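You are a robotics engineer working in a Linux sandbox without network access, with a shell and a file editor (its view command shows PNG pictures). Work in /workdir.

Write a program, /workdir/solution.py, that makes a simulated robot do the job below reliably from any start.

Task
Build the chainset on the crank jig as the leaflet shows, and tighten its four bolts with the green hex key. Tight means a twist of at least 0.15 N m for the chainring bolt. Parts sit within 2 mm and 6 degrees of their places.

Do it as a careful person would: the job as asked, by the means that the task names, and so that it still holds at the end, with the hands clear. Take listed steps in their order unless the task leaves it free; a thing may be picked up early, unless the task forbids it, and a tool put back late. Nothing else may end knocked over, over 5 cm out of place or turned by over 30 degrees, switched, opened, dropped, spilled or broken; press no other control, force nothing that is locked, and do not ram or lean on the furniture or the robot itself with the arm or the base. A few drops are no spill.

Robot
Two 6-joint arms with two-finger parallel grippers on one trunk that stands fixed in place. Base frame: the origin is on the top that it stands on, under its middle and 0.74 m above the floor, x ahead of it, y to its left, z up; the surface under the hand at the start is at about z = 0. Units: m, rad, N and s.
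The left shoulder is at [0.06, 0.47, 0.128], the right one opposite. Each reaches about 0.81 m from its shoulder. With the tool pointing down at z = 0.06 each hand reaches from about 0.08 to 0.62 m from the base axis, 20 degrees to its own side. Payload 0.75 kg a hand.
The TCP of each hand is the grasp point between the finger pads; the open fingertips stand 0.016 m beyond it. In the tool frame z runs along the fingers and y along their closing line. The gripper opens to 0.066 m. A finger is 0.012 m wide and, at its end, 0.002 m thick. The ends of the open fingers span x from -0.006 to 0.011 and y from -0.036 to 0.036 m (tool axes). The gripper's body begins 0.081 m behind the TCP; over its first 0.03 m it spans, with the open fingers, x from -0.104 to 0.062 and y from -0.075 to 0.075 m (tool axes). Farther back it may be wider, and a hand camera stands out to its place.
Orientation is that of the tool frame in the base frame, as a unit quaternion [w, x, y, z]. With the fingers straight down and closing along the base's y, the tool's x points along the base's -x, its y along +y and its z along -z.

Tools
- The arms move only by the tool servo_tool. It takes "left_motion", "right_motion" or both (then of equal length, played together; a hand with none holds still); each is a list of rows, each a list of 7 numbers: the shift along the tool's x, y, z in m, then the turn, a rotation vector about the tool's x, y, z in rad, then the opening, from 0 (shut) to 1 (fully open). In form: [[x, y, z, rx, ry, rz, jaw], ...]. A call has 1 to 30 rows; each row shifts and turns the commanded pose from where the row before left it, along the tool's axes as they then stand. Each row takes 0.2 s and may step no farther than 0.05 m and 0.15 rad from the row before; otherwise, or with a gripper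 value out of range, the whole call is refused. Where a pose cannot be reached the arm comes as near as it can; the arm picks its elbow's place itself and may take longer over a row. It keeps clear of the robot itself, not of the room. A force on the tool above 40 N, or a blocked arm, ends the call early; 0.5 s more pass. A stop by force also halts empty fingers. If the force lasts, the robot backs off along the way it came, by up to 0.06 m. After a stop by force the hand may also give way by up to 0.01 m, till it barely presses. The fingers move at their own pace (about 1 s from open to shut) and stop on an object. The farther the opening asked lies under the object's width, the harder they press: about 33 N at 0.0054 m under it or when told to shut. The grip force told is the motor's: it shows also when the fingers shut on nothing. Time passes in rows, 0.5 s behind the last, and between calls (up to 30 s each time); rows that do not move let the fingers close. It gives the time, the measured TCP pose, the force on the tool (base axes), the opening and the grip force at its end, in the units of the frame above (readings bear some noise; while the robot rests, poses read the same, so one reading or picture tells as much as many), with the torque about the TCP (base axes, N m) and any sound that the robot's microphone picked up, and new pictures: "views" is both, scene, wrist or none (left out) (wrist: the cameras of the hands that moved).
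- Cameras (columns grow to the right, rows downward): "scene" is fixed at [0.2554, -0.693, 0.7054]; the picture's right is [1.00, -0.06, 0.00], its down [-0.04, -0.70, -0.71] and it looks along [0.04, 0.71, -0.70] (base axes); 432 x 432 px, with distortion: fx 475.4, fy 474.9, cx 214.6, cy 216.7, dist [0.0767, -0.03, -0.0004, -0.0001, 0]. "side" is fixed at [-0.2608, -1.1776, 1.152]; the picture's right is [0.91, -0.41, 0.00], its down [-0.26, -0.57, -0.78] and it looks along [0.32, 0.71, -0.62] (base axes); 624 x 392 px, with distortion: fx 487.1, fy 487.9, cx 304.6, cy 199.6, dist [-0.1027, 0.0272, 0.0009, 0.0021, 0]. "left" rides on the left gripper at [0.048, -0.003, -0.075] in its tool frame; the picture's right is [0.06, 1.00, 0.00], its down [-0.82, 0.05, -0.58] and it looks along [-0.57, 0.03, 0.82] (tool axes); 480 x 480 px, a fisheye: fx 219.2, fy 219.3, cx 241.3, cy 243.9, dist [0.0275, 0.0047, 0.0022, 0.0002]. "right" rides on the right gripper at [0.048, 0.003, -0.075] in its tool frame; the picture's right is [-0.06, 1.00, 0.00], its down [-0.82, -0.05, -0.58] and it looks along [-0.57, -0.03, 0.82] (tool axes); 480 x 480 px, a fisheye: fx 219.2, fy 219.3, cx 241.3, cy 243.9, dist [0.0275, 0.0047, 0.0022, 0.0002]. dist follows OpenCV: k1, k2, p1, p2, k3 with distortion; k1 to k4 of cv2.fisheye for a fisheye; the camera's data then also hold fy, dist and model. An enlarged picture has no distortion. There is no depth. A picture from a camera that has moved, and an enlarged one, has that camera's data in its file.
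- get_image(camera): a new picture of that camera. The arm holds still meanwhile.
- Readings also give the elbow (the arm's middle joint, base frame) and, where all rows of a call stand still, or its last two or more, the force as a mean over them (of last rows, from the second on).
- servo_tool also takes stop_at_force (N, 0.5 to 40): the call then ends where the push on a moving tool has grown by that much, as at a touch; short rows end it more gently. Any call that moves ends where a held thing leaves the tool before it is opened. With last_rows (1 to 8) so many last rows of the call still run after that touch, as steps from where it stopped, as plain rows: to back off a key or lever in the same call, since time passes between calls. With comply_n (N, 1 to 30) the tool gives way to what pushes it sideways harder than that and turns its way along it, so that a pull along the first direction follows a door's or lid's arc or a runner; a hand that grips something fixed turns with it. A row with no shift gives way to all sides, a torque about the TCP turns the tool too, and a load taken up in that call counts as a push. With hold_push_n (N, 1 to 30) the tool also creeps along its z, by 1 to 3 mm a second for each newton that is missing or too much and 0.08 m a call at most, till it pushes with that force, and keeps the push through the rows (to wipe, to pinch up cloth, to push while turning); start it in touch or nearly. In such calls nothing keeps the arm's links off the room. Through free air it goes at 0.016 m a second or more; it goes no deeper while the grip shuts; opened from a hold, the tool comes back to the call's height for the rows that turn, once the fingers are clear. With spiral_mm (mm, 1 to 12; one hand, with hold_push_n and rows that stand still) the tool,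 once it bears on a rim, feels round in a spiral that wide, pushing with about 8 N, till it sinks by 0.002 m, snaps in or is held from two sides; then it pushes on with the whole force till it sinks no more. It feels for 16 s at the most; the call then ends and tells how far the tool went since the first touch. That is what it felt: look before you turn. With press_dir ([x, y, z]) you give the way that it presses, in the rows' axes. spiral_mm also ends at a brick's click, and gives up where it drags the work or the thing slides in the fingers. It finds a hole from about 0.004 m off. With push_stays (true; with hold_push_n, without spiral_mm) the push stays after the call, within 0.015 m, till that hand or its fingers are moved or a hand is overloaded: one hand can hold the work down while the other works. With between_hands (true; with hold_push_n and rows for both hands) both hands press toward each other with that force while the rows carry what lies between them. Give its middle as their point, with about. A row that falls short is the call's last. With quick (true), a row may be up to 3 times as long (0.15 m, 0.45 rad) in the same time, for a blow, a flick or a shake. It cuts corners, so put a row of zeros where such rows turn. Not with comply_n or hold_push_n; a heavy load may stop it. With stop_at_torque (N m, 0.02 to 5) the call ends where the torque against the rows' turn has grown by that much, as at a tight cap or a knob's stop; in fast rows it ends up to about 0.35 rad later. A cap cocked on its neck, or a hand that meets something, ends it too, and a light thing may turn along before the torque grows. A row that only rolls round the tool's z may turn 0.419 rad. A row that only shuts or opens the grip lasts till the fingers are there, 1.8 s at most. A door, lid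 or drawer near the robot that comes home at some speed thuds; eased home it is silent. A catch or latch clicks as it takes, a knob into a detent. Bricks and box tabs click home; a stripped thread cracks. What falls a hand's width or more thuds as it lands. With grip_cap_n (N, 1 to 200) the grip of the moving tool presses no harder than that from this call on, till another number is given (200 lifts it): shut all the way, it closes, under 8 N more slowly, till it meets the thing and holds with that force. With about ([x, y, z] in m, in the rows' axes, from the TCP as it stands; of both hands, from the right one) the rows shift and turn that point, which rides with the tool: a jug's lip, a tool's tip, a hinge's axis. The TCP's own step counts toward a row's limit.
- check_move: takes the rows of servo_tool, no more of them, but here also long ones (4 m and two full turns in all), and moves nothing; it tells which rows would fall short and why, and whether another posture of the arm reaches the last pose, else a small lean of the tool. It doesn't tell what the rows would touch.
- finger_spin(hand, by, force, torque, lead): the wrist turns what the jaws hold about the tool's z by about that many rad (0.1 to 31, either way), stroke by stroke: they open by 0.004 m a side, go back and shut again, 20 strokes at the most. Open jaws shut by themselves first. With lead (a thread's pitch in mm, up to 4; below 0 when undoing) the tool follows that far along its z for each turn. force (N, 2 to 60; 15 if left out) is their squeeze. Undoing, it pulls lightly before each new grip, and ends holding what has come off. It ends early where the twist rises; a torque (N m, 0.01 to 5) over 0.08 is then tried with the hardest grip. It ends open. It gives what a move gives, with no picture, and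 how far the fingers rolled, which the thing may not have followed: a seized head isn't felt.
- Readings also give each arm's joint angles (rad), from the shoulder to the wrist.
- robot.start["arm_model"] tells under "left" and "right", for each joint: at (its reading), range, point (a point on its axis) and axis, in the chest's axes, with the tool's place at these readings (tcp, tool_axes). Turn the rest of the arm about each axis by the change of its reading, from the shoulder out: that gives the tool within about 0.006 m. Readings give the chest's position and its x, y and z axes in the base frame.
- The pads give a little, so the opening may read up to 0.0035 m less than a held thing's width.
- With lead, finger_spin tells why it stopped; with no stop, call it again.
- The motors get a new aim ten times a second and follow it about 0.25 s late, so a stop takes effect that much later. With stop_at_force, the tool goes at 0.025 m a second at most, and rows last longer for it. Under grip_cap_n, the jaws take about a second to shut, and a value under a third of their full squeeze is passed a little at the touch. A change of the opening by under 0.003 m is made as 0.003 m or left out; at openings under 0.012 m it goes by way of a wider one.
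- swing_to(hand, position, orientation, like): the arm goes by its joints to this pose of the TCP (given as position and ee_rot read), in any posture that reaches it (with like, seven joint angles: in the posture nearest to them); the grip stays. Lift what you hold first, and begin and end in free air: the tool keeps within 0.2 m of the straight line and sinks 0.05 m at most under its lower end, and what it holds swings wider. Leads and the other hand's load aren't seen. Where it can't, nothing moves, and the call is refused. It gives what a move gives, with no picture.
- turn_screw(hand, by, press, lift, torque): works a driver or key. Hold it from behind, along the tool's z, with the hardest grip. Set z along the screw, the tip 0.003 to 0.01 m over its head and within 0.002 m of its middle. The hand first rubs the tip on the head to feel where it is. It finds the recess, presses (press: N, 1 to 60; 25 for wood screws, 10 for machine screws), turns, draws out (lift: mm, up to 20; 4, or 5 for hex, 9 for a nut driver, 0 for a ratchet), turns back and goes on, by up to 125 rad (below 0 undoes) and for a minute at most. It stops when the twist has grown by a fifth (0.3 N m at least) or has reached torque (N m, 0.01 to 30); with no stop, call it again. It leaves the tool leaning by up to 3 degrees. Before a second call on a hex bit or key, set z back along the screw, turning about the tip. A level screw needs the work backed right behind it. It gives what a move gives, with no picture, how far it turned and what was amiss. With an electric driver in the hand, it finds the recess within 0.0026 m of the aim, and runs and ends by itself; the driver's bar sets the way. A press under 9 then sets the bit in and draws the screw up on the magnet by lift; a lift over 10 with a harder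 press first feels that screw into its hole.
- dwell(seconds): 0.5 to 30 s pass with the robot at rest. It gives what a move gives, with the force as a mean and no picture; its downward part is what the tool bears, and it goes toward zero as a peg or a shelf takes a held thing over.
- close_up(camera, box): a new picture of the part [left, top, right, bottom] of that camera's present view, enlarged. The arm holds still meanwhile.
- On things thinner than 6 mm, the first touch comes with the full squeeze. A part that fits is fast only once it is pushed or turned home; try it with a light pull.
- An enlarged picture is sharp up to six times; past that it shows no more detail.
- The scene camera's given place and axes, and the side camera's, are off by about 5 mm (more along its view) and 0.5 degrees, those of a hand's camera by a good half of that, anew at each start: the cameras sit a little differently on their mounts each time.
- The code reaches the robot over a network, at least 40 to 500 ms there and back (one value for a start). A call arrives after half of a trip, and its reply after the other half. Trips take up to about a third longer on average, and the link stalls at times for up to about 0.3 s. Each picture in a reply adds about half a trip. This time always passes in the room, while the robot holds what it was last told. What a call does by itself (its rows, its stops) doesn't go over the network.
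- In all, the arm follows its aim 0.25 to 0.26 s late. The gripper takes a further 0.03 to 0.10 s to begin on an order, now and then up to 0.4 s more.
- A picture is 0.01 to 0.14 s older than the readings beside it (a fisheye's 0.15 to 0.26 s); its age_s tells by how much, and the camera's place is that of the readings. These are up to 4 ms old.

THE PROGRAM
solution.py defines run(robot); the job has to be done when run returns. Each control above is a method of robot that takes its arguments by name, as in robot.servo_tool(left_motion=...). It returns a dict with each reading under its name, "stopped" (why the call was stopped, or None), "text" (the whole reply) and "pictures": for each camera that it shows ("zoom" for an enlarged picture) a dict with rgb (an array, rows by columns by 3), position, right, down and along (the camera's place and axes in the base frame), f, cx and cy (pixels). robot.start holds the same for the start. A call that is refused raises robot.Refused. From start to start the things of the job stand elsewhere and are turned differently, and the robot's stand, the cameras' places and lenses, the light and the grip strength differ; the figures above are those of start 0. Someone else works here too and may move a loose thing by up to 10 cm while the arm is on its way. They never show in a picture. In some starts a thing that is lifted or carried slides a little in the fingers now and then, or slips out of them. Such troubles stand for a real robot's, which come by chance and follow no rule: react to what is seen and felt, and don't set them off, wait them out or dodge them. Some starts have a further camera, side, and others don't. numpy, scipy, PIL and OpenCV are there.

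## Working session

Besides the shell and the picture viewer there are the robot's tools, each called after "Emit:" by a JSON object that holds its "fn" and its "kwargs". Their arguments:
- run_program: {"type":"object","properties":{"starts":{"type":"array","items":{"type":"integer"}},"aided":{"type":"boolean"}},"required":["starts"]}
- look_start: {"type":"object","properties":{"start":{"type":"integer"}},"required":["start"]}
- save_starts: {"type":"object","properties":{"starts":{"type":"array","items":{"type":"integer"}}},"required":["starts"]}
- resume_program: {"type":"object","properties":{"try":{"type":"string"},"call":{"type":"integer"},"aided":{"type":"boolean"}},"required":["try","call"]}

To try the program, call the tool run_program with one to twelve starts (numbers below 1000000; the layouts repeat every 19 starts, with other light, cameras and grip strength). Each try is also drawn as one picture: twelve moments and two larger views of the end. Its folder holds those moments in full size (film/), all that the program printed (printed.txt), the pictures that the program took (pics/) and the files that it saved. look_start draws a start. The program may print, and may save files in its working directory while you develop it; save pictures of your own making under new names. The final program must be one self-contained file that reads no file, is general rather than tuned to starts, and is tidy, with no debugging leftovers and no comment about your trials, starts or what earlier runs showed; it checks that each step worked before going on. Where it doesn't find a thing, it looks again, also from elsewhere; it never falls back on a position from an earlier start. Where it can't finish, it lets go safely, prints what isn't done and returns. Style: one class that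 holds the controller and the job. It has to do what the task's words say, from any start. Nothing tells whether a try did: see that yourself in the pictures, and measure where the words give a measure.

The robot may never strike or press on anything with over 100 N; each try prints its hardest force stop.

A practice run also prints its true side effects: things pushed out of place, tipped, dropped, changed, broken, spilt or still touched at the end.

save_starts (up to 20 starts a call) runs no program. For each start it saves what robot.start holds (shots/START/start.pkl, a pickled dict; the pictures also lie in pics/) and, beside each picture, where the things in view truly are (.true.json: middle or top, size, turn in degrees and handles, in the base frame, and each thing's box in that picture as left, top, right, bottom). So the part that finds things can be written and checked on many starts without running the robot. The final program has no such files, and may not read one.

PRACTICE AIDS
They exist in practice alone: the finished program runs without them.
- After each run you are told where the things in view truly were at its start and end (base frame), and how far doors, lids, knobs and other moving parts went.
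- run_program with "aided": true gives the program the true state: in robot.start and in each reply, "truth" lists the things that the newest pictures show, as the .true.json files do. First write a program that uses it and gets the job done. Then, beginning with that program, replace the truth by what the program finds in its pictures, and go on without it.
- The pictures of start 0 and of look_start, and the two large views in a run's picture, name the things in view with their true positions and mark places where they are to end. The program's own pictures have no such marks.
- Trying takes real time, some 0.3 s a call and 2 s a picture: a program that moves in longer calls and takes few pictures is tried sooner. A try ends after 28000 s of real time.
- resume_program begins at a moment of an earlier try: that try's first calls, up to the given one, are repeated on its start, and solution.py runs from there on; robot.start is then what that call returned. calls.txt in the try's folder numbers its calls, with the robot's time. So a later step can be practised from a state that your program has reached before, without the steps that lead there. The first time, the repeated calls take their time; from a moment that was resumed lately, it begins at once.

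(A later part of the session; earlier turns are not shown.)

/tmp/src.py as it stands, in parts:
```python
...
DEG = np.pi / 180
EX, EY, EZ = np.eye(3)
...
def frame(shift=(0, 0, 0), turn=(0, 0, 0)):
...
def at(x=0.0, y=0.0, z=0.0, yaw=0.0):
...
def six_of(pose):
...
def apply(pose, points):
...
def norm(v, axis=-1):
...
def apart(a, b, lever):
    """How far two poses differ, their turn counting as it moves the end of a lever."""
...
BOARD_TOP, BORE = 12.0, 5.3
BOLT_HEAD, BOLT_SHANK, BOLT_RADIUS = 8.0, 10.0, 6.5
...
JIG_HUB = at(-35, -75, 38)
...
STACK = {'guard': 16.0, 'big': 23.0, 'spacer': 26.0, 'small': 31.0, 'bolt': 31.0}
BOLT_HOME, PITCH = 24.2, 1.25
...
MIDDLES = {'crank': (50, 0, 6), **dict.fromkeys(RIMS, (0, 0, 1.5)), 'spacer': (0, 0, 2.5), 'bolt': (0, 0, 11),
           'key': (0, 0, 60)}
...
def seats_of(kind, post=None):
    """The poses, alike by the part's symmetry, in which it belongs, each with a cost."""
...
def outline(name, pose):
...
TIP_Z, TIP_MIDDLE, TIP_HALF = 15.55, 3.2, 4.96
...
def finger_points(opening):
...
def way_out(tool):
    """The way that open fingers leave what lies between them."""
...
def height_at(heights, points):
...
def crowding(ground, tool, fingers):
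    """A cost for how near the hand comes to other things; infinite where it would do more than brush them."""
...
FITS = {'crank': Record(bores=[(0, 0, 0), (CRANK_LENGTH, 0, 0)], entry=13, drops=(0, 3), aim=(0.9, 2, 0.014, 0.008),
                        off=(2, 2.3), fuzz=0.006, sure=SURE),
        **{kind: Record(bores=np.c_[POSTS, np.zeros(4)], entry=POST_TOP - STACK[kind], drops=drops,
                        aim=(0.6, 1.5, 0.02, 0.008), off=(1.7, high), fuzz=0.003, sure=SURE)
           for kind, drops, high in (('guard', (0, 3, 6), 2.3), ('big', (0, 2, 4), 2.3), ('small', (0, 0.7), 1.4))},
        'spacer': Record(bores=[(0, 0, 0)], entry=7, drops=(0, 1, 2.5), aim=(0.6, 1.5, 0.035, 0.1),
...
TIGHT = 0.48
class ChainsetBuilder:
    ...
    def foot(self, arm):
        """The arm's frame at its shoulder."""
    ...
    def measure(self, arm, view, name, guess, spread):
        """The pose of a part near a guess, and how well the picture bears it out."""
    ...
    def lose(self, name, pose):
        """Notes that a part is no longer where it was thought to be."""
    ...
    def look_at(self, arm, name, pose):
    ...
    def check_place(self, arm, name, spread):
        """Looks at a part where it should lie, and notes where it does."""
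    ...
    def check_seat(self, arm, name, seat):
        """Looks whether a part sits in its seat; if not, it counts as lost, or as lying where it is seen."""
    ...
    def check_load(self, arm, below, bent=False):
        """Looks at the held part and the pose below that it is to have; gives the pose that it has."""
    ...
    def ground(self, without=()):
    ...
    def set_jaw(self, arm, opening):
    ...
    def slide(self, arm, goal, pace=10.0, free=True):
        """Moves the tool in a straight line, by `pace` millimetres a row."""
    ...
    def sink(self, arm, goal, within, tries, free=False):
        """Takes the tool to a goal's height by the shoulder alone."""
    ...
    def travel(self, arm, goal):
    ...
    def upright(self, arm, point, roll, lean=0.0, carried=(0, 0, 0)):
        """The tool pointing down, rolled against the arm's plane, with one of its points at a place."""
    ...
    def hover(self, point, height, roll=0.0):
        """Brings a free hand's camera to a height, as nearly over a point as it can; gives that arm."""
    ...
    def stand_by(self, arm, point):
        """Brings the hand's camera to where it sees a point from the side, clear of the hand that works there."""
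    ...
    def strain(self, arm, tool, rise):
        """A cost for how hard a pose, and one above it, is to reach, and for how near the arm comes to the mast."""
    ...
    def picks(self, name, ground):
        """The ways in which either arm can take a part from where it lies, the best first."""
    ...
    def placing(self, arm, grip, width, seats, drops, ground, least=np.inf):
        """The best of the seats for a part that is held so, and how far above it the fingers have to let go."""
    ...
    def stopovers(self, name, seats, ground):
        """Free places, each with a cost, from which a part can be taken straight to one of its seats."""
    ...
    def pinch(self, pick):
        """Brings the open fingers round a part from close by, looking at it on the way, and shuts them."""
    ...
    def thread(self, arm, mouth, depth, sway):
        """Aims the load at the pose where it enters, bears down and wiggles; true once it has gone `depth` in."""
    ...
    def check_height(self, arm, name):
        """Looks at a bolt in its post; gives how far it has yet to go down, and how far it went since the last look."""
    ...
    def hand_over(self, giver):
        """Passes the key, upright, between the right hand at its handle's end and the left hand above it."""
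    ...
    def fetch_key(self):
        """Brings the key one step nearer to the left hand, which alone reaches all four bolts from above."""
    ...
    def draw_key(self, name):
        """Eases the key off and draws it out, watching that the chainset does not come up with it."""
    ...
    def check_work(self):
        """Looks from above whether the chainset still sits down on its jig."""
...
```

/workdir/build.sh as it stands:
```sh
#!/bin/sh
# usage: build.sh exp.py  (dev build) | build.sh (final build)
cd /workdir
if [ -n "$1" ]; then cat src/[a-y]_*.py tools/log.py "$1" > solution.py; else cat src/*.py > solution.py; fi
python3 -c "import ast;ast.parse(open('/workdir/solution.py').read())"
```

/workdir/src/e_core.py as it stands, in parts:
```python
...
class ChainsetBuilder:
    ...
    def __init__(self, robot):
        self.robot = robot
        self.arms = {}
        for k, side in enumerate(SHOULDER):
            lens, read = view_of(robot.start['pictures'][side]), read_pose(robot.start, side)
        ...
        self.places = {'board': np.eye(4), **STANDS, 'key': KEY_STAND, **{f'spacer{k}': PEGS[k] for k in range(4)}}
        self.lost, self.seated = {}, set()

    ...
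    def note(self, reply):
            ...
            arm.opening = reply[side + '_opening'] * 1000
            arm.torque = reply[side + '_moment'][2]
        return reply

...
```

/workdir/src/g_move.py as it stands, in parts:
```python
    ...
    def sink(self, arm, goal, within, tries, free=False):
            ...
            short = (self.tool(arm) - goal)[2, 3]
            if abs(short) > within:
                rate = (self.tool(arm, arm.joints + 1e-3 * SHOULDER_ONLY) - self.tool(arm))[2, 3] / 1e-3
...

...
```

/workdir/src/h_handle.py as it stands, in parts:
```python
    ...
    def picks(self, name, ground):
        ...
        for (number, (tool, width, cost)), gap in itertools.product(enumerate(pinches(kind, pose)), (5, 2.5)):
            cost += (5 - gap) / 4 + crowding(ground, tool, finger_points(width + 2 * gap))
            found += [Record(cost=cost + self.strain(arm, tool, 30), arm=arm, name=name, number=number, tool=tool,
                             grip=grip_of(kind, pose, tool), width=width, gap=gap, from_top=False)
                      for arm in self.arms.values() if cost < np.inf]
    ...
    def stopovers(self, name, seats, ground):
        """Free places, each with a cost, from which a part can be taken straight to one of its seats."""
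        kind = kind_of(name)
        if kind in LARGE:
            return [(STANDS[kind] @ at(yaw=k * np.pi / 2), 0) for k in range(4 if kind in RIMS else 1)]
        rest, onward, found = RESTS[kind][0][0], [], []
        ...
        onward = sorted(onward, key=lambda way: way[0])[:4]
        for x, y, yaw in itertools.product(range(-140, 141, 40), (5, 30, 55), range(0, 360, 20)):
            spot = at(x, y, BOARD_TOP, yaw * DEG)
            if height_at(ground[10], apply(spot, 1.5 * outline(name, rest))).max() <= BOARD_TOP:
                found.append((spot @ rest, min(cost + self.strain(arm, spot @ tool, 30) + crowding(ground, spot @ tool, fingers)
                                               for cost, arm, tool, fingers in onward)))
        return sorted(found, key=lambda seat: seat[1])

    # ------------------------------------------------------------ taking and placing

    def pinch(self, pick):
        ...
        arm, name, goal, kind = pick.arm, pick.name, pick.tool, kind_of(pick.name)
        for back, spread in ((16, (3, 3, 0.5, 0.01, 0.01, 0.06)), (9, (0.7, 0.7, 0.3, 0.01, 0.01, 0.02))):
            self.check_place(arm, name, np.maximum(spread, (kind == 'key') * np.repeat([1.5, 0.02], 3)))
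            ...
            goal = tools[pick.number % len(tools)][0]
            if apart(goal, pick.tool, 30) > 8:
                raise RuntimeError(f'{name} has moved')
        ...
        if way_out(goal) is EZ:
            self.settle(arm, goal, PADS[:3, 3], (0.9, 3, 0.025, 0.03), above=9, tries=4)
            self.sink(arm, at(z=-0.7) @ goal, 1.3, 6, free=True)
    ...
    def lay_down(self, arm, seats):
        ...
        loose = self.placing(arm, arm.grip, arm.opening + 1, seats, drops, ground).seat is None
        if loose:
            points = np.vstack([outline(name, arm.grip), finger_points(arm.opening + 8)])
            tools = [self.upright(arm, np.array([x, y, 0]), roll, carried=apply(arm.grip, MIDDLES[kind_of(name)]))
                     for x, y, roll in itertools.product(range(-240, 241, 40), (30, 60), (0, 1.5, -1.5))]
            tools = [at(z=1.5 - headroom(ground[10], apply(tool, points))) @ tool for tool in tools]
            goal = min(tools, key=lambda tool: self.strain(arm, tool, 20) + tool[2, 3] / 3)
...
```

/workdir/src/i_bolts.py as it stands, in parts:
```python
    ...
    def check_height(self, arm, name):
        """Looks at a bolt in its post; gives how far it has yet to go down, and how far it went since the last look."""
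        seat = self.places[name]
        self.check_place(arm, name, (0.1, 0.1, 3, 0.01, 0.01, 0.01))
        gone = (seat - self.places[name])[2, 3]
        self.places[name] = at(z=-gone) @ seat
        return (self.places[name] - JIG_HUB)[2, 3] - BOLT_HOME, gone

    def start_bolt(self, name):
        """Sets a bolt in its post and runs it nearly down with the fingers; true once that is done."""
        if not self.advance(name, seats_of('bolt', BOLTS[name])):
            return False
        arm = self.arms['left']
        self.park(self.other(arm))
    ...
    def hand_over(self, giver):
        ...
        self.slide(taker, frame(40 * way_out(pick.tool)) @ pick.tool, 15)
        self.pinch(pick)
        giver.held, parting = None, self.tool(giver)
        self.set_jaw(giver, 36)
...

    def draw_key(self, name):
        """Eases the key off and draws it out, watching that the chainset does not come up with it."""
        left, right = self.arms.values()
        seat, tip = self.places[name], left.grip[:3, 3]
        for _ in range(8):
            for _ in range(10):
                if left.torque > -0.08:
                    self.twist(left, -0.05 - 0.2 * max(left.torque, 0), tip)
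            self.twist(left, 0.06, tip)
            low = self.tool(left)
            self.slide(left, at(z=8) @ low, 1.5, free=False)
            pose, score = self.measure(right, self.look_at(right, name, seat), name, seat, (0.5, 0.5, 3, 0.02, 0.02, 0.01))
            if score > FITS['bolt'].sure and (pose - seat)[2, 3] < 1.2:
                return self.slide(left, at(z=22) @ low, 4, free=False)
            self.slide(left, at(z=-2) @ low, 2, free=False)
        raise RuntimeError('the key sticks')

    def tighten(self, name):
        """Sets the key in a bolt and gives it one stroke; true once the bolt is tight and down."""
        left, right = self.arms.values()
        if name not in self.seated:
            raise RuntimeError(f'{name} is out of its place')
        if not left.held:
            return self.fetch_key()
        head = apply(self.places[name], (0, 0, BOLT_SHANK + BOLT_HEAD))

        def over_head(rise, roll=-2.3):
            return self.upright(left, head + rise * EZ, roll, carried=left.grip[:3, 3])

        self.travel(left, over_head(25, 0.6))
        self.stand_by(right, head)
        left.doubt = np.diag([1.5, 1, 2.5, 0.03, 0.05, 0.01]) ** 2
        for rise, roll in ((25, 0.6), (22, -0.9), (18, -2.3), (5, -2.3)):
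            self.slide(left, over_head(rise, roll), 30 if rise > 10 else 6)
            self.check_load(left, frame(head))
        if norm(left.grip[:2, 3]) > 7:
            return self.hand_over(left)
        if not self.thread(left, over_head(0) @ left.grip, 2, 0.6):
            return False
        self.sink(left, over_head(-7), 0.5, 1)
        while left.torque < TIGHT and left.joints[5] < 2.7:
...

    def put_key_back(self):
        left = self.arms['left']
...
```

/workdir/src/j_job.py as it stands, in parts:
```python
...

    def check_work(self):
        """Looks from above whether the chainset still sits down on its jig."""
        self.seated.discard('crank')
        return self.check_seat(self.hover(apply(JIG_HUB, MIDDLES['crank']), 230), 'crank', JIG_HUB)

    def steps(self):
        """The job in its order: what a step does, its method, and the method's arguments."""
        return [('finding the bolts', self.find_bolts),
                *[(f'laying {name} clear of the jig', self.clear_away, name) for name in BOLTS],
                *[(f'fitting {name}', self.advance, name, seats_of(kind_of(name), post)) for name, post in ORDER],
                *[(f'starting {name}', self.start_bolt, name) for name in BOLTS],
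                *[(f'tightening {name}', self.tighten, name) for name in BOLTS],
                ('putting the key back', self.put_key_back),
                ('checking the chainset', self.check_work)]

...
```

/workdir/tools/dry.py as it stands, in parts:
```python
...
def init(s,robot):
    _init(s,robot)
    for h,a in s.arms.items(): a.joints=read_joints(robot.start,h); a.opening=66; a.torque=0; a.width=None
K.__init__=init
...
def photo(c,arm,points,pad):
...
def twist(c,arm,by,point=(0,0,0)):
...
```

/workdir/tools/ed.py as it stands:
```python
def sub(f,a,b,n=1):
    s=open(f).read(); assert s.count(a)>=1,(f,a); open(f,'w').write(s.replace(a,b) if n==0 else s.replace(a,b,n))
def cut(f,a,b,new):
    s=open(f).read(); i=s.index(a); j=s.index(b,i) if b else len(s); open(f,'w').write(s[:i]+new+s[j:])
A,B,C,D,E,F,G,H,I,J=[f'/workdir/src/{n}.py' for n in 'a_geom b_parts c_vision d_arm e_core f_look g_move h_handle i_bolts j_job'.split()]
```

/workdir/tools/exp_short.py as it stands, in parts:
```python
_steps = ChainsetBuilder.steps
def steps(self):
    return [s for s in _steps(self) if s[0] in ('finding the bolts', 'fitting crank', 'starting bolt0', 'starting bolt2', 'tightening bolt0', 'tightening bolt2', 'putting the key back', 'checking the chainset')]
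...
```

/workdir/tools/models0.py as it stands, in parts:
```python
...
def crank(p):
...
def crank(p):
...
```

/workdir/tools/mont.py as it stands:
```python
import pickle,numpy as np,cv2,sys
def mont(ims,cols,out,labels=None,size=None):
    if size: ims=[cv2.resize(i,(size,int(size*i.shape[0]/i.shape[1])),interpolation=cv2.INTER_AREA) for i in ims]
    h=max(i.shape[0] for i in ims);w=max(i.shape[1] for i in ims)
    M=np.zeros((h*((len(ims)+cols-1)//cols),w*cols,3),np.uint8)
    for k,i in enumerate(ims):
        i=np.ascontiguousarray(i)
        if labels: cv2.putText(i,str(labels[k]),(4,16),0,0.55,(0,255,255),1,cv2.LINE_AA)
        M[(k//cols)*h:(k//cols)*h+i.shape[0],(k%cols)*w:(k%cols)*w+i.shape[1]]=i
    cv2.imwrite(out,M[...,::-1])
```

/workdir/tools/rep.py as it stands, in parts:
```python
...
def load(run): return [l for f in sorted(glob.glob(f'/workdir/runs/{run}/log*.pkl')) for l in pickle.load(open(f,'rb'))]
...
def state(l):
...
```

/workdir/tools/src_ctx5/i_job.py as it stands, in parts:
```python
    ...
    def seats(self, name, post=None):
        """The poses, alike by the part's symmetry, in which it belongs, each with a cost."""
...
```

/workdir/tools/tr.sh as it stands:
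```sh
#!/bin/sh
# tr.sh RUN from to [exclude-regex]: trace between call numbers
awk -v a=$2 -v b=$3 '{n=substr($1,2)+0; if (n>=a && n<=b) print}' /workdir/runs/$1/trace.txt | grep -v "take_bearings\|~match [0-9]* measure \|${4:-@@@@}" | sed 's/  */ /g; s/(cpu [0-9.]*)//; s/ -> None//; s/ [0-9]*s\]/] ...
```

```bash
cd /workdir; export OMP_NUM_THREADS=1; cat > /tmp/e.py <<'E'
exec(open('/workdir/tools/ed.py').read())
sub(E,"""            arm.torque = reply[side + '_moment'][2]
""","""            arm.push, arm.torque = reply[side + '_contact_force'][2], reply[side + '_moment'][2]
""")
sub(E,"self.lost, self.seated = {}, set()","self.lost, self.seated, self.fumbles = {}, set(), []")
sub(G,"            if abs(short) > within:","            if abs(short) > within and arm.push < 20:")
sub(H,"""            cost += (5 - gap) / 4 + crowding(ground, tool, finger_points(width + 2 * gap))
""","""            cost += (5 - gap) / 4 + crowding(ground, tool, finger_points(width + 2 * gap))
            cost += sum(apart(tool, fumble, 30) < 6 for fumble in self.fumbles)
""")
cut(H,"        for x, y, yaw in itertools.product(range(-140, 141, 40)","    # ------------------------------------------------------------ taking",
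'''        for x, y, yaw in itertools.product(range(-140, 141, 40), (5, 30, 55), range(0, 360, 20)):
            spot = at(x, y, BOARD_TOP, yaw * DEG)
            if height_at(ground[10], apply(spot, 1.5 * outline(name, rest))).max() <= BOARD_TOP:
                cost = min(cost + self.strain(arm, spot @ tool, 30) + crowding(ground, spot @ tool, fingers)
                           for cost, arm, tool, fingers in onward)
                found += [(spot @ frame(7.5 * EX, EY * tilt * DEG) @ at(-7.5) @ rest, cost + tilt / 10) for tilt in (0, 12, 24)]
        return sorted(found, key=lambda seat: seat[1])

''')
sub(H,'''        """Free places, each with a cost, from which a part can be taken straight to one of its seats."""''',
'''        """Free places, each with a cost, from which a part can be taken straight to one of its seats.

        A small part may be set down there on an edge, to tip over the rest of the way.
        """''')
sub(H,"""        for back, spread in ((16, (3, 3, 0.5, 0.01, 0.01, 0.06)), (9, (0.7, 0.7, 0.3, 0.01, 0.01, 0.02))):""",
"""        above = min(9, norm((goal - self.foot(arm))[:2, 3]) / 45) if way_out(goal) is EZ else 9
        for back, spread in ((16, (3, 3, 0.5, 0.01, 0.01, 0.06)), (above, (0.7, 0.7, 0.3, 0.01, 0.01, 0.02))):""")
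sub(H,"above=9, tries=4)","above, tries=4)")
sub(H,"if apart(goal, pick.tool, 30) > 8:","if apart(goal, pick.tool, 30) > (14 if kind == 'key' else 8):")
sub(H,"""        self.pinch(pick)
        self.slide(arm, at(z=50""","""        self.fumbles.append(pick.tool)
        self.pinch(pick)
        self.fumbles.pop()
        self.slide(arm, at(z=50""")
E
python3 /tmp/e.py; grep -B8 -A3 "key has moved" runs/025_*/trace.txt | cut -c1-220
cat > /tmp/p.py <<'E'
exec(open('/workdir/tools/rep.py').read())
l=pickle.load(open('/tmp/l16.pkl','rb')); c,arm=state(l); c.fumbles=[]
t=time.time(); g=c.ground(['bolt1']); P=c.picks('bolt1',g); S=c.stopovers('bolt1',seats_of('bolt',1),g)
print(len(P),len(S),sum(s[1]<9 for s in S),time.time()-t, c.places['bolt1'][:3,3])
seen=set()
for k,p in enumerate(P):
    lean=round(np.arccos(-p.tool[2,2])/DEG)*np.sign(p.tool[2,0])
    if (lean,p.arm.side) not in seen:
        t=time.time(); seen.add((lean,p.arm.side)); print(k,p.arm.side,lean,p.cost,c.placing(p.arm,p.grip,p.width,S,(0,),g).cost,c.placing(p.arm,p.grip,p.width,S,(0,1,2.5),g).cost,six_of(p.grip),time.time()-t)
E
python3 /tmp/p.py
```

```text
runs/025_start7/trace.txt-[737 1425s] >tighten bolt0
runs/025_start7/trace.txt-[737 1425s]  plan key ((<345.0 -10.0 12.0 y0 t0.0> 0)) -> pick(right key cost 0.75 w19 gap5.0 tool<354.3 22.8 105.5 y-160 t90.0>) (cpu 0.1)
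runs/025_start7/trace.txt-[737 1425s]  >take pick(right key cost 0.75 w19 gap5.0 tool<354.3 22.8 105.5 y-160 t90.0>)
runs/025_start7/trace.txt-[739 1433s]   travel left <-396.9 -57.6 218.3 y-82 t179.8> -> None (cpu 0.1)
runs/025_start7/trace.txt-[740 1438s]   travel right <393.8 37.2 105.5 y-160 t90.0> -> None (cpu 0.1)
runs/025_start7/trace.txt-[741 1438s]   ~match 741 take_bearings 13 score 0.43 n 2586 strain 2.91 [-1.81  0.53 -0.47  0.24  0.45  0.39]
runs/025_start7/trace.txt-[741 1438s]    ~match 741 measure key score 0.63 n 171 strain 2.86 [-3.99 -1.24 -2.18 -0.79  1.11  6.  ]
runs/025_start7/trace.txt-[741 1438s]   measure right pic741 key <345.0 -10.0 12.0 y0 t0.0> [3.   3.   1.5  0.02 0.02 0.06] -> (<339.9 -12.1 9.8 y6 t1.4> 0.63) (cpu 0.1)
runs/025_start7/trace.txt:[741 1438s]   MISHAP key has moved in take
runs/025_start7/trace.txt-[741 1438s] >recover
runs/025_start7/trace.txt-[744 1443s] >tighten bolt0
runs/025_start7/trace.txt-[744 1443s]  plan key ((<345.0 -10.0 12.0 y0 t0.0> 0)) -> pick(right key cost 0.85 w19 gap5.0 tool<348.6 21.2 102.7 y-164 t88.7>) (cpu 0.1)
538 936 641 0.9120137691497803 [116.02  31.92  31.3 ]
0 right -0.0 0.003578554651923738 inf inf [ 3.14  0.01 -3.45  0.    0.    0.01] 0.1822371482849121
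16 right 15.0 0.10284574969892564 3.5375320636561547 3.5375320636561547 [ 6.76  0.01 -1.84  0.   -0.26  0.  ] 0.17933249473571777
17 right -15.0 0.10566294622086699 inf inf [-0.48  0.01 -1.8   0.42 -0.    3.11] 0.21407246589660645
57 right 30.0 0.2506434342923094 1.7818652380910813 1.7818652380910813 [10.19  0.06  0.51  0.   -0.52  0.01] 0.10902047157287598
64 right -45.0 0.37274612553610864 1.598875330014852 1.598875330014852 [-6.72 -0.06  3.56 -1.2  -0.   -2.9 ] 0.10737442970275879
65 right -38.0 0.38416493422990905 2.1438052274598363 2.1438052274598363 [-5.46 -0.04  2.08 -1.03 -0.   -2.96] 0.12990331649780273
75 right -30.0 0.5679756447853525 2.795399444485748 2.795399444485748 [-3.84 -0.04  0.54 -0.82 -0.   -3.03] 0.1719815731048584
79 left -38.0 0.6026668410248576 2.0676555910200727 2.0676555910200727 [-5.38  0.04  2.02  1.02 -0.    2.97] 0.1480696201324463
100 left -30.0 0.6646165664409868 2.7450421735169863 2.7450421735169863 [-3.77  0.05  0.5   0.81 -0.    3.03] 0.2066643238067627
291 left 30.0 1.3188275345622855 1.8046427914072358 1.8046427914072358 [10.15 -0.02  0.49 -0.   -0.52 -0.  ] 0.13391947746276855
403 left -45.0 1.811971615727899 1.5186420329378316 1.5186420329378316 [-6.35  0.04  5.31  1.2  -0.    2.9 ] 0.10394811630249023
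```

```bash
cd /workdir; grep -n "CHECKPOINT" runs/025_start8/trace.txt | tail -9; tools/tr.sh 025_start8 775 830 'match|grip|check_load' | cut -c1-150; cat tools/exp_draw.py
```

```text
850:[443 925s] CHECKPOINT 15 starting bolt3
1033:[549 1163s] CHECKPOINT 16 starting bolt1
1178:[635 1361s] CHECKPOINT 17 tightening bolt0
1352:[758 1601s] CHECKPOINT 18 tightening bolt2
1481:[851 1760s] CHECKPOINT 19 tightening bolt3
1666:[988 2023s] CHECKPOINT 20 tightening bolt1
1772:[1057 2133s] CHECKPOINT 21 putting the key back
1828:[1090 2217s] CHECKPOINT 22 checking the chainset
1836:[1093 2229s] CHECKPOINT 23 end
[775] settle left True 3 [0.12 0.48 3.06]
[777] sink left 2 [-0.03 0.31 2.68] F (-0.60 2.80 3.70)
[780] ~match 780 measure_grip key score 0.68 n 148 strain 1.20 [ 0.33 0.13 -0.75 -0.33 1.51 -0.57]
[780] ~match 780 measure_grip key score 0.82 n 145 strain 1.08 [-1.18 0.26 -2.04 -0.2 2.71 -1.59]
[780] grip right key [ 1.2 0.7 94.5 -127.31 -127.01 0.93]
[780] check_load left <-61.9 -101.9 81.0 y-113 t0.4> True -> <-59.8 -101.9 80.4 y-114 t1.0> 
[783] ~match 783 measure_grip key score 0.53 n 113 strain 1.06 [0.17 0.05 0.3 0.31 1.88 0.01]
[783] ~match 783 measure_grip key score 0.38 n 150 strain 0.62 [ 0.77 0.04 1.84 0.24 0.83 -0.06]
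[783] grip right key [ 1.9 0.66 94.66 -127.08 -126.76 1.36]
[783] check_load left <-61.9 -101.9 81.0 y-113 t0.4> True -> <-61.0 -102.4 76.5 y-114 t0.7> 
[783] =thread True
[784] sink left 1 [ 1.13 -1.07 2.7 ] F (0.20 1.10 3.30)
[785] twist 0.30 torque 0.06 roll -1.97 <-61.9 -101.6 170.0 y-41 t179.6>
[786] twist 0.30 torque 0.04 roll -1.67 <-61.6 -101.6 169.9 y-58 t179.6>
[787] twist 0.30 torque 0.04 roll -1.37 <-61.1 -102.1 169.7 y-75 t179.5>
[788] twist 0.30 torque 0.34 roll -1.09 <-61.1 -102.5 169.8 y-91 t179.5>
[789] twist 0.10 torque 0.41 roll -0.99 <-61.1 -102.3 169.7 y-97 t179.5>
[790] twist 0.10 torque 0.48 roll -0.90 <-61.3 -101.8 169.8 y-102 t179.6>
[791] twist -0.14 torque -0.02 roll -0.99 <-61.0 -102.2 169.7 y-97 t179.5>
[792] twist -0.04 torque -0.04 roll -1.04 <-61.0 -102.2 169.7 y-94 t179.5>
[793] twist -0.04 torque -0.15 roll -1.07 <-60.9 -102.2 169.8 y-92 t179.4>
[794] twist 0.06 torque 0.04 roll -1.02 <-60.4 -102.7 169.6 y-95 t179.5>
[796] measure right pic796 bolt2 <-61.9 -101.9 63.0 y-30 t0.0> (0.50 0.50 3 0.02 0.02 0.01) -> (<-61.4 -102.2 62.3 y-30 t0.5> 0.47) 
[796] DRAW bolt2 C new 0.00 7.00 -0.62 0.47 rise 8.47 (0.70 0.20 -2.40) -0.02
[798] measure right pic798 bolt2 <-61.9 -101.9 63.0 y-30 t0.0> (0.50 0.50 3 0.02 0.02 0.01) -> (<-61.1 -102.2 62.6 y-30 t0.4> 0.56) 
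[799] twist 0.10 torque 0.25 roll -0.93 <-60.5 -102.7 169.4 y-100 t179.8>
[800] twist 0.10 torque 0.49 roll -0.86 <-61.0 -102.0 169.4 y-104 t179.7>
[801] twist -0.14 torque -0.03 roll -0.95 <-60.8 -101.8 169.4 y-99 t179.7>
[802] twist -0.04 torque -0.02 roll -0.99 <-60.5 -102.2 169.0 y-97 t179.6>
[803] twist -0.04 torque -0.15 roll -1.02 <-60.5 -102.2 169.0 y-95 t179.6>
[804] twist 0.06 torque -0.02 roll -0.99 <-60.5 -102.3 169.0 y-97 t179.6>
[805] sink left 1 [-0.54 -0.46 -2.11] F (-0.70 0.40 -1.90)
[806] measure right pic806 bolt2 <-61.9 -101.9 63.0 y-30 t0.0> (0.50 0.50 3 0.02 0.02 0.01) -> (<-61.4 -102.1 62.3 y-30 t0.5> 0.52) 
[806] DRAW bolt2 D new 0.00 4.00 -0.65 0.52 rise 5.89 (-0.70 0.40 -1.90) -0.03
[808] measure right pic808 bolt2 <-61.9 -101.9 63.0 y-30 t0.0> (0.50 0.50 3 0.02 0.02 0.01) -> (<-61.4 -102.1 62.3 y-30 t0.5> 0.56) 
[809] twist 0.10 torque 0.15 roll -0.90 <-61.1 -102.6 169.2 y-102 t179.5>
[810] twist 0.10 torque 0.49 roll -0.83 <-61.1 -102.7 169.1 y-106 t179.5>
[811] twist -0.14 torque -0.01 roll -0.92 <-61.1 -102.6 169.0 y-101 t179.5>
[812] twist -0.04 torque -0.02 roll -0.96 <-61.1 -102.6 169.0 y-98 t179.5>
[813] twist -0.04 torque -0.06 roll -1.00 <-61.1 -102.6 169.0 y-96 t179.5>
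[814] twist -0.04 torque -0.31 roll -1.03 <-61.0 -102.6 169.0 y-95 t179.6>
[815] twist 0.09 torque 0.05 roll -0.96 <-61.1 -102.6 168.9 y-98 t179.6>
[817] measure right pic817 bolt2 <-61.9 -101.9 63.0 y-30 t0.0> (0.50 0.50 3 0.02 0.02 0.01) -> (<-61.5 -102.1 62.3 y-30 t0.7> 0.53) 
[817] DRAW bolt2 E new 0.00 7.00 -0.69 0.53 rise 8.73 (-0.30 0.20 -2.80) -0.03
[819] measure right pic819 bolt2 <-61.9 -101.9 63.0 y-30 t0.0> (0.50 0.50 3 0.02 0.02 0.01) -> (<-61.8 -103.9 60.8 y-29 t6.6> 0.40) 
[820] twist 0.10 torque 0.02 roll -0.87 <-59.5 -103.7 171.3 y-104 t179.0>
[821] twist 0.10 torque 0.02 roll -0.77 <-59.5 -103.3 171.1 y-109 t178.9>
[822] twist 0.10 torque 0.00 roll -0.67 <-59.6 -103.4 171.0 y-115 t178.9>
[823] twist 0.10 torque 0.01 roll -0.57 <-59.9 -103.2 170.3 y-121 t179.0>
[824] twist 0.10 torque 0.03 roll -0.47 <-59.9 -103.6 170.1 y-127 t179.0>
[825] twist 0.10 torque 0.03 roll -0.37 <-59.9 -104.0 170.2 y-132 t179.0>
[826] twist 0.10 torque 0.02 roll -0.27 <-59.8 -104.3 170.2 y-138 t179.0>
[827] twist 0.10 torque 0.02 roll -0.18 <-59.6 -104.6 170.1 y-144 t178.9>
[828] twist 0.10 torque 0.01 roll -0.08 <-59.5 -104.9 170.1 y-149 t178.9>
[829] twist 0.10 torque -0.01 roll 0.02 <-59.4 -105.3 170.0 y-155 t178.9>
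[830] twist 0.10 torque 0.06 roll 0.13 <-59.1 -104.5 168.2 y-161 t178.9>
_draw = ChainsetBuilder.draw_key
def crank_z(c, name):
    right = c.arms['right']; seat = c.places[name]
    pose, score = c.measure(right, c.look_at(right, name, seat), name, seat, (0.5, 0.5, 3, 0.02, 0.02, 0.01))
    T = [l for l in LOG if l['kind'] == 'close_up'][-1:]
    T = T[0]['r']['truth'] if T else []
    z = {t['name']: t['centre'][2] * 1e3 for t in T}
    return z.get('crank arm', 55) - 55, z.get('hex key', 0) - 128, float((pose - seat)[2, 3]), float(score)
def draw(c, name):
    left, right = c.arms.values(); tip = left.grip[:3, 3]
    if left.torque < TIGHT: return _draw(c, name)
    variants = list('ABCDEABCDE'); k = int(name[-1]); variants = variants[k:k + 5]
    stuck = False; n = 0
    while variants or stuck:
        v = variants.pop(0) if not stuck else 'BCED'[n % 4]; n += 1
        if n > 14: raise RuntimeError('sticks')
        if v == 'A': c.twist(left, -0.02 - 0.25 * left.torque, tip)
        else:
            for _ in range(10):
                if left.torque > (-0.08 if v != 'E' else -0.13): c.twist(left, -0.04 - 0.2 * max(left.torque, 0), tip)
            c.twist(left, 0.06 if v != 'E' else 0.09, tip)
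        low = c.tool(left)
        if v == 'D': c.sink(left, at(z=8) @ low, 0.5, 1)
        elif v == 'C':
            p = apply(low, tip)
            c.steer(left, [c.within_reach(left, at(z=8 * (i + 1) / 12) @ about(p, 0.05 * np.sin((i + 1) * np.pi / 2)) @ low) for i in range(12)], free=False)
        else: c.slide(left, at(z=8) @ low, 1.5, free=False)
        res = crank_z(c, name); say('DRAW', name, v, 'rec' if stuck else 'new', *map(float, res), 'rise', float((c.tool(left) - low)[2, 3]), c.robot.last['left_contact_force'], left.torque)
        stuck = res[0] > 0.6
        if stuck: c.slide(left, at(z=-2) @ low, 2, free=False)
        elif variants:
            c.slide(left, at(z=-2.5) @ low, 2, free=False)
            if crank_z(c, name)[1] > 1.5:
                c.twist(left, -0.3, tip)
                if not c.thread(left, at(z=4) @ about(apply(low, tip), 0.2) @ low @ left.grip, 2, 0.25): say('NOT IN'); break
            while left.torque < TIGHT and left.joints[5] < 3.0: c.twist(left, 0.1, tip)
    c.slide(left, at(z=22) @ low, 4, free=False)
ChainsetBuilder.draw_key = draw
def body(robot):
    ChainsetBuilder(robot).build()
```

```bash
cd /workdir; export OMP_NUM_THREADS=1; cat > /tmp/e.py <<'E'
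exec(open('/workdir/tools/ed.py').read())
sub(H,"""        if loose:
            self.lose(name, self.places[name])
""","""        if loose:
            self.lose(name, self.places[name])
        else:
            self.check_place(arm, name, (5, 5, 1, 0.02, 0.02, 0.06))
""")
cut(I,"        seat = self.places[name]\n        self.check_place(arm, name, (0.1","    def start_bolt",
'''        seat = self.places[name]
        pose, score = self.measure(arm, self.look_at(arm, name, seat), name, seat, (0.1, 0.1, 3, 0.01, 0.01, 0.01))
        seen, captive = score > FITS['bolt'].sure, (seat - JIG_HUB)[2, 3] < STACK['bolt'] - 2.5
        if not (seen or captive):
            self.lose(name, seat)
            raise RuntimeError(f'{name} is no longer in its post')
        gone = (seat - pose)[2, 3] * seen
        self.places[name] = at(z=-gone) @ seat
        return (self.places[name] - JIG_HUB)[2, 3] - BOLT_HOME, gone

''')
cut(I,"    def draw_key","    def put_key_back",
'''    def draw_key(self, name):
        """Eases the key off and draws it out, watching that the chainset does not come up with it."""
        left, right = self.arms.values()
        seat, tip, lowest = self.places[name], left.grip[:3, 3], np.inf

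        def bolt_height():
            view = self.photo(right, outline(name, seat), 28)
            return self.measure(right, view, name, seat, (0.5, 0.5, 3, 0.02, 0.02, 0.01))[0][2, 3]

        for _ in range(8):
            for _ in range(6):
                if left.torque > -0.08:
                    self.twist(left, -0.04 - 0.2 * max(left.torque, 0), tip)
            self.twist(left, 0.06, tip)
            low, lowest = self.tool(left), min(lowest, bolt_height())
            self.slide(left, at(z=9.5) @ low, 1.5, free=False)
            if bolt_height() < lowest + 1.2:
                return self.slide(left, at(z=22) @ low, 4, free=False)
            self.slide(left, at(z=-2) @ low, 2, free=False)
            lowest += 0.3
        raise RuntimeError('the key sticks')

    def tighten(self, name):
        """Sets the key in a bolt and gives it one stroke; true once the bolt is tight."""
        left, right = self.arms.values()
        if not left.held:
            return self.fetch_key()

        def head(rise=0):
            return apply(self.places[name], (0, 0, BOLT_SHANK + BOLT_HEAD + rise))

        def over_head(rise, roll=-2.3):
            return self.upright(left, head(rise), roll, carried=left.grip[:3, 3])

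        self.travel(left, over_head(25, 0.6))
        self.stand_by(right, head())
        self.check_height(right, name)
        left.doubt = np.diag([1.5, 1, 2.5, 0.03, 0.05, 0.01]) ** 2
        for rise, roll in ((25, 0.6), (22, -0.9), (18, -2.3), (5, -2.3)):
            self.slide(left, over_head(rise, roll), 30 if rise > 10 else 6)
            self.check_load(left, frame(head()))
        if norm(left.grip[:2, 3]) > 7:
            return self.hand_over(left)
        if not self.thread(left, over_head(0) @ left.grip, 2, 0.6):
            return False
        self.sink(left, over_head(-7), 0.5, 1)
        while left.torque < TIGHT and left.joints[5] < 2.7:
            self.twist(left, 0.3 if left.torque < 0.15 else 0.1, left.grip[:3, 3])
        tight = left.torque >= TIGHT
        self.draw_key(name)
        return tight

''')
cut(J,"    def check_work","    def steps",
'''    def check_work(self):
        """Looks from above whether the chainset still sits down on its jig; if not, presses on the crank."""
        self.seated.discard('crank')
        arm = self.hover(apply(JIG_HUB, MIDDLES['crank']), 230)
        if self.check_seat(arm, 'crank', JIG_HUB):
            return True
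        touch = self.upright(arm, apply(JIG_HUB, (110, 0, 12)), 0, carried=(TIP_MIDDLE, 0, TIP_Z))
        self.set_jaw(arm, 4)
        self.travel(arm, at(z=25) @ touch)
        for rise in (-8, 25):
            self.slide(arm, at(z=rise) @ touch, 4, free=False)
        raise RuntimeError('the crank is not seen to sit down on its jig')

''')
E
python3 /tmp/e.py; grep -h "check_height right" runs/025_*/trace.txt | cut -c1-100 | head -24; (python3 tools/dry.py 16 0 > /tmp/o1 & python3 tools/dry.py 1 2 > /tmp/o2; wait; cat /tmp/o1 /tmp/o2)
```

```text
[886 1717s]  check_height right bolt0 -> (-0.34 1.26) (cpu 0.5)
[992 1886s]  check_height right bolt2 -> (-0.27 1.25) (cpu 0.4)
[1065 1999s]  check_height right bolt3 -> (-0.22 0.81) (cpu 0.6)
[1170 2192s]  check_height right bolt1 -> (-0.13 1.08) (cpu 0.4)
[1241 2302s]  check_height right bolt1 -> (-0.24 0.12) (cpu 0.4)
[709 1542s]  check_height right bolt0 -> (-0.44 1.34) (cpu 0.4)
[807 1730s]  check_height right bolt0 -> (-0.30 -0.13) (cpu 0.4)
[863 1846s]  check_height right bolt2 -> (0.05 1.23) (cpu 0.4)
[950 1997s]  check_height right bolt2 -> (-0.15 0.19) (cpu 0.4)
[1055 2203s]  check_height right bolt3 -> (-0.08 0.95) (cpu 0.5)
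[1160 2431s]  check_height right bolt1 -> (-0.19 0.89) (cpu 0.3)
[1229 2552s]  check_height right bolt1 -> (-0.29 0.09) (cpu 0.4)
[722 1294s]  check_height right bolt0 -> (-0.40 1.05) (cpu 0.5)
[808 1425s]  check_height right bolt2 -> (-0.24 1.20) (cpu 0.4)
[918 1609s]  check_height right bolt3 -> (-0.05 0.69) (cpu 0.6)
[971 1689s]  check_height right bolt1 -> (-0.04 1.00) (cpu 0.5)
[1059 1820s]  check_height right bolt1 -> (-0.21 0.17) (cpu 0.4)
[896 1745s]  check_height right bolt0 -> (-0.10 0.76) (cpu 0.5)
[946 1835s]  check_height right bolt0 -> (-0.27 0.16) (cpu 0.5)
[1002 1926s]  check_height right bolt2 -> (0.15 1.05) (cpu 0.4)
[1076 2036s]  check_height right bolt2 -> (-0.01 0.17) (cpu 0.4)
[1174 2195s]  check_height right bolt3 -> (-0.07 0.98) (cpu 0.5)
[1220 2270s]  check_height right bolt1 -> (-0.06 0.91) (cpu 0.4)
[1319 2433s]  check_height right bolt1 -> (-0.12 0.06) (cpu 0.4)
== 16 calls 23 clock 97 cpu 8 laydowns 0
    warns 0
== 0 calls 21 clock 80 cpu 5 laydowns 0
    warns 0
== 1 calls 22 clock 86 cpu 7 laydowns 0
    warns 0
== 2 calls 21 clock 80 cpu 5 laydowns 0
    warns 0Traceback (most recent call last):
  File "/workdir/tools/dry.py", line 30, in pinch
    def pinch(c,p): p.arm.width=p.width; _pinch(c,p)
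                                         ~~~~~~^^^^^
  File "/tmp/src.py", line 1514, in pinch
    self.sink(arm, at(z=-0.7) @ goal, 1.3, 6, free=True)
    ~~~~~~~~~^^^^^^^^^^^^^^^^^^^^^^^^^^^^^^^^^^^^^^^^^^^
  File "<string>", line 71, in wrapped
  File "/tmp/src.py", line 1314, in sink
    if abs(short) > within and arm.push < 20:
                               ^^^^^^^^
AttributeError: 'types.SimpleNamespace' object has no attribute 'push'
Traceback (most recent call last):
  File "/workdir/tools/dry.py", line 30, in pinch
    def pinch(c,p): p.arm.width=p.width; _pinch(c,p)
                                         ~~~~~~^^^^^
  File "/tmp/src.py", line 1514, in pinch
    self.sink(arm, at(z=-0.7) @ goal, 1.3, 6, free=True)
    ~~~~~~~~~^^^^^^^^^^^^^^^^^^^^^^^^^^^^^^^^^^^^^^^^^^^
  File "<string>", line 71, in wrapped
  File "/tmp/src.py", line 1314, in sink
    if abs(short) > within and arm.push < 20:
                               ^^^^^^^^
AttributeError: 'types.SimpleNamespace' object has no attribute 'push'
Traceback (most recent call last):
  File "/workdir/tools/dry.py", line 30, in pinch
    def pinch(c,p): p.arm.width=p.width; _pinch(c,p)
                                         ~~~~~~^^^^^
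  File "/tmp/src.py", line 1514, in pinch
    self.sink(arm, at(z=-0.7) @ goal, 1.3, 6, free=True)
    ~~~~~~~~~^^^^^^^^^^^^^^^^^^^^^^^^^^^^^^^^^^^^^^^^^^^
  File "<string>", line 71, in wrapped
  File "/tmp/src.py", line 1314, in sink
    if abs(short) > within and arm.push < 20:
                               ^^^^^^^^
AttributeError: 'types.SimpleNamespace' object has no attribute 'push'
Traceback (most recent call last):
  File "/workdir/tools/dry.py", line 30, in pinch
    def pinch(c,p): p.arm.width=p.width; _pinch(c,p)
                                         ~~~~~~^^^^^
  File "/tmp/src.py", line 1514, in pinch
    self.sink(arm, at(z=-0.7) @ goal, 1.3, 6, free=True)
    ~~~~~~~~~^^^^^^^^^^^^^^^^^^^^^^^^^^^^^^^^^^^^^^^^^^^
  File "<string>", line 71, in wrapped
  File "/tmp/src.py", line 1314, in sink
    if abs(short) > within and arm.push < 20:
                               ^^^^^^^^
AttributeError: 'types.SimpleNamespace' object has no attribute 'push'
```

```bash
cd /workdir; export OMP_NUM_THREADS=1; sed -i 's/a.torque=0; a.width/a.torque=a.push=0; a.width/' tools/dry.py; (python3 tools/dry.py 16 0 > /tmp/o1 2>&1 & python3 tools/dry.py 1 2 > /tmp/o2 2>&1; wait; cat /tmp/o1 /tmp/o2 | grep -v "WARN.*fing.*\(pinch\|let_go\)" | cut -c1-200); grep -A12 ">lay_down" /tmp/dry16.txt | cut -c1-170
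```

```text
The chainset is built and its four bolts are tight.
== 16 calls 478 clock 1259 cpu 51 laydowns 2
    warns 3
The chainset is built and its four bolts are tight.
== 0 calls 447 clock 1171 cpu 43 laydowns 0
    warns 4
The chainset is built and its four bolts are tight.
== 1 calls 460 clock 1191 cpu 47 laydowns 1
    warns 5
The chainset is built and its four bolts are tight.
== 2 calls 461 clock 1202 cpu 47 laydowns 1
    warns 4
[25 98s]  >lay_down left ((<-108.4 22.9 18.5 y40 t90.0> 0.23) ..936)
[25 98s]   >approach left ((<-108.4 22.9 18.5 y40 t90.0> 0.23) ..936) (0 1 2.50) 14
[26 105s]    travel left <-128.6 9.2 41.1 y-160 t150.0> -> None (cpu 0.2)
[26 105s]     grip left bolt3 [  15.75    0.     19.06   -0.   -120.     -0.  ]
[26 105s]    check_load left <-150.3 1.2 18.5 y20 t90.0> -> <-150.3 1.2 32.5 y20 t90.0> (cpu 0.0)
[26 105s]   =approach place(0.26 <-150.3 1.2 18.5 y20 t90.0> drop 0)
[28 108s]   sink left 1 [-0.68 -0.56  0.  ] F 0.00
[28 108s]   >let_go left
[29 110s]    jaw left 28 -> 28 F 0.00
[31 113s]    jaw left 46 -> 46 F 0.00
[31 113s]   identify left None bolt3 [-140.74    4.39   18.91] 12.50 -> (<-151.1 0.6 19.0 y20 t90.5> 1.00) (cpu 0.0)
[31 113s] >clear_away bolt3
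[31 113s] =clear_away True
--
[199 512s]  >lay_down right ((<-108.4 22.9 18.5 y40 t90.0> 0.22) ..828)
[199 512s]   >approach right ((<-108.4 22.9 18.5 y40 t90.0> 0.22) ..828) (0 1 2.50) 14
[200 523s]    travel right <23.5 55.0 45.1 y180 t132.0> -> None (cpu 0.2)
[200 523s]     grip right bolt2 [ 10.46   0.     1.66   0.   -30.     0.  ]
[200 523s]    check_load right <29.2 55.0 22.2 y180 t102.0> -> <29.2 55.0 36.2 y180 t102.0> (cpu 0.0)
[200 523s]   =approach place(1.68 <29.2 55.0 22.2 y180 t102.0> drop 0)
[202 526s]   sink right 1 [ 0.48 -0.49  0.  ] F 0.00
[202 526s]   >let_go right
[203 527s]    jaw right 28 -> 28 F 0.00
[205 531s]    jaw right 46 -> 46 F 0.00
[205 531s]   identify right None bolt2 [19.02 54.46 20.19] 12.50 -> (<29.8 54.5 22.5 y-180 t102.3> 1.00) (cpu 0.0)
[205 531s] =start_bolt False
[205 531s] >start_bolt bolt2
```

```bash
cd /workdir; cp tools/exp_all.py exp.py; ./build.sh exp.py; rm -rf /tmp/src_026; cp -r src /tmp/src_026; du -sh runs; df -h /workdir | tail -1
```

```text
2.3G	runs
/dev/vda        252G  4.0G   78G   5% /
```

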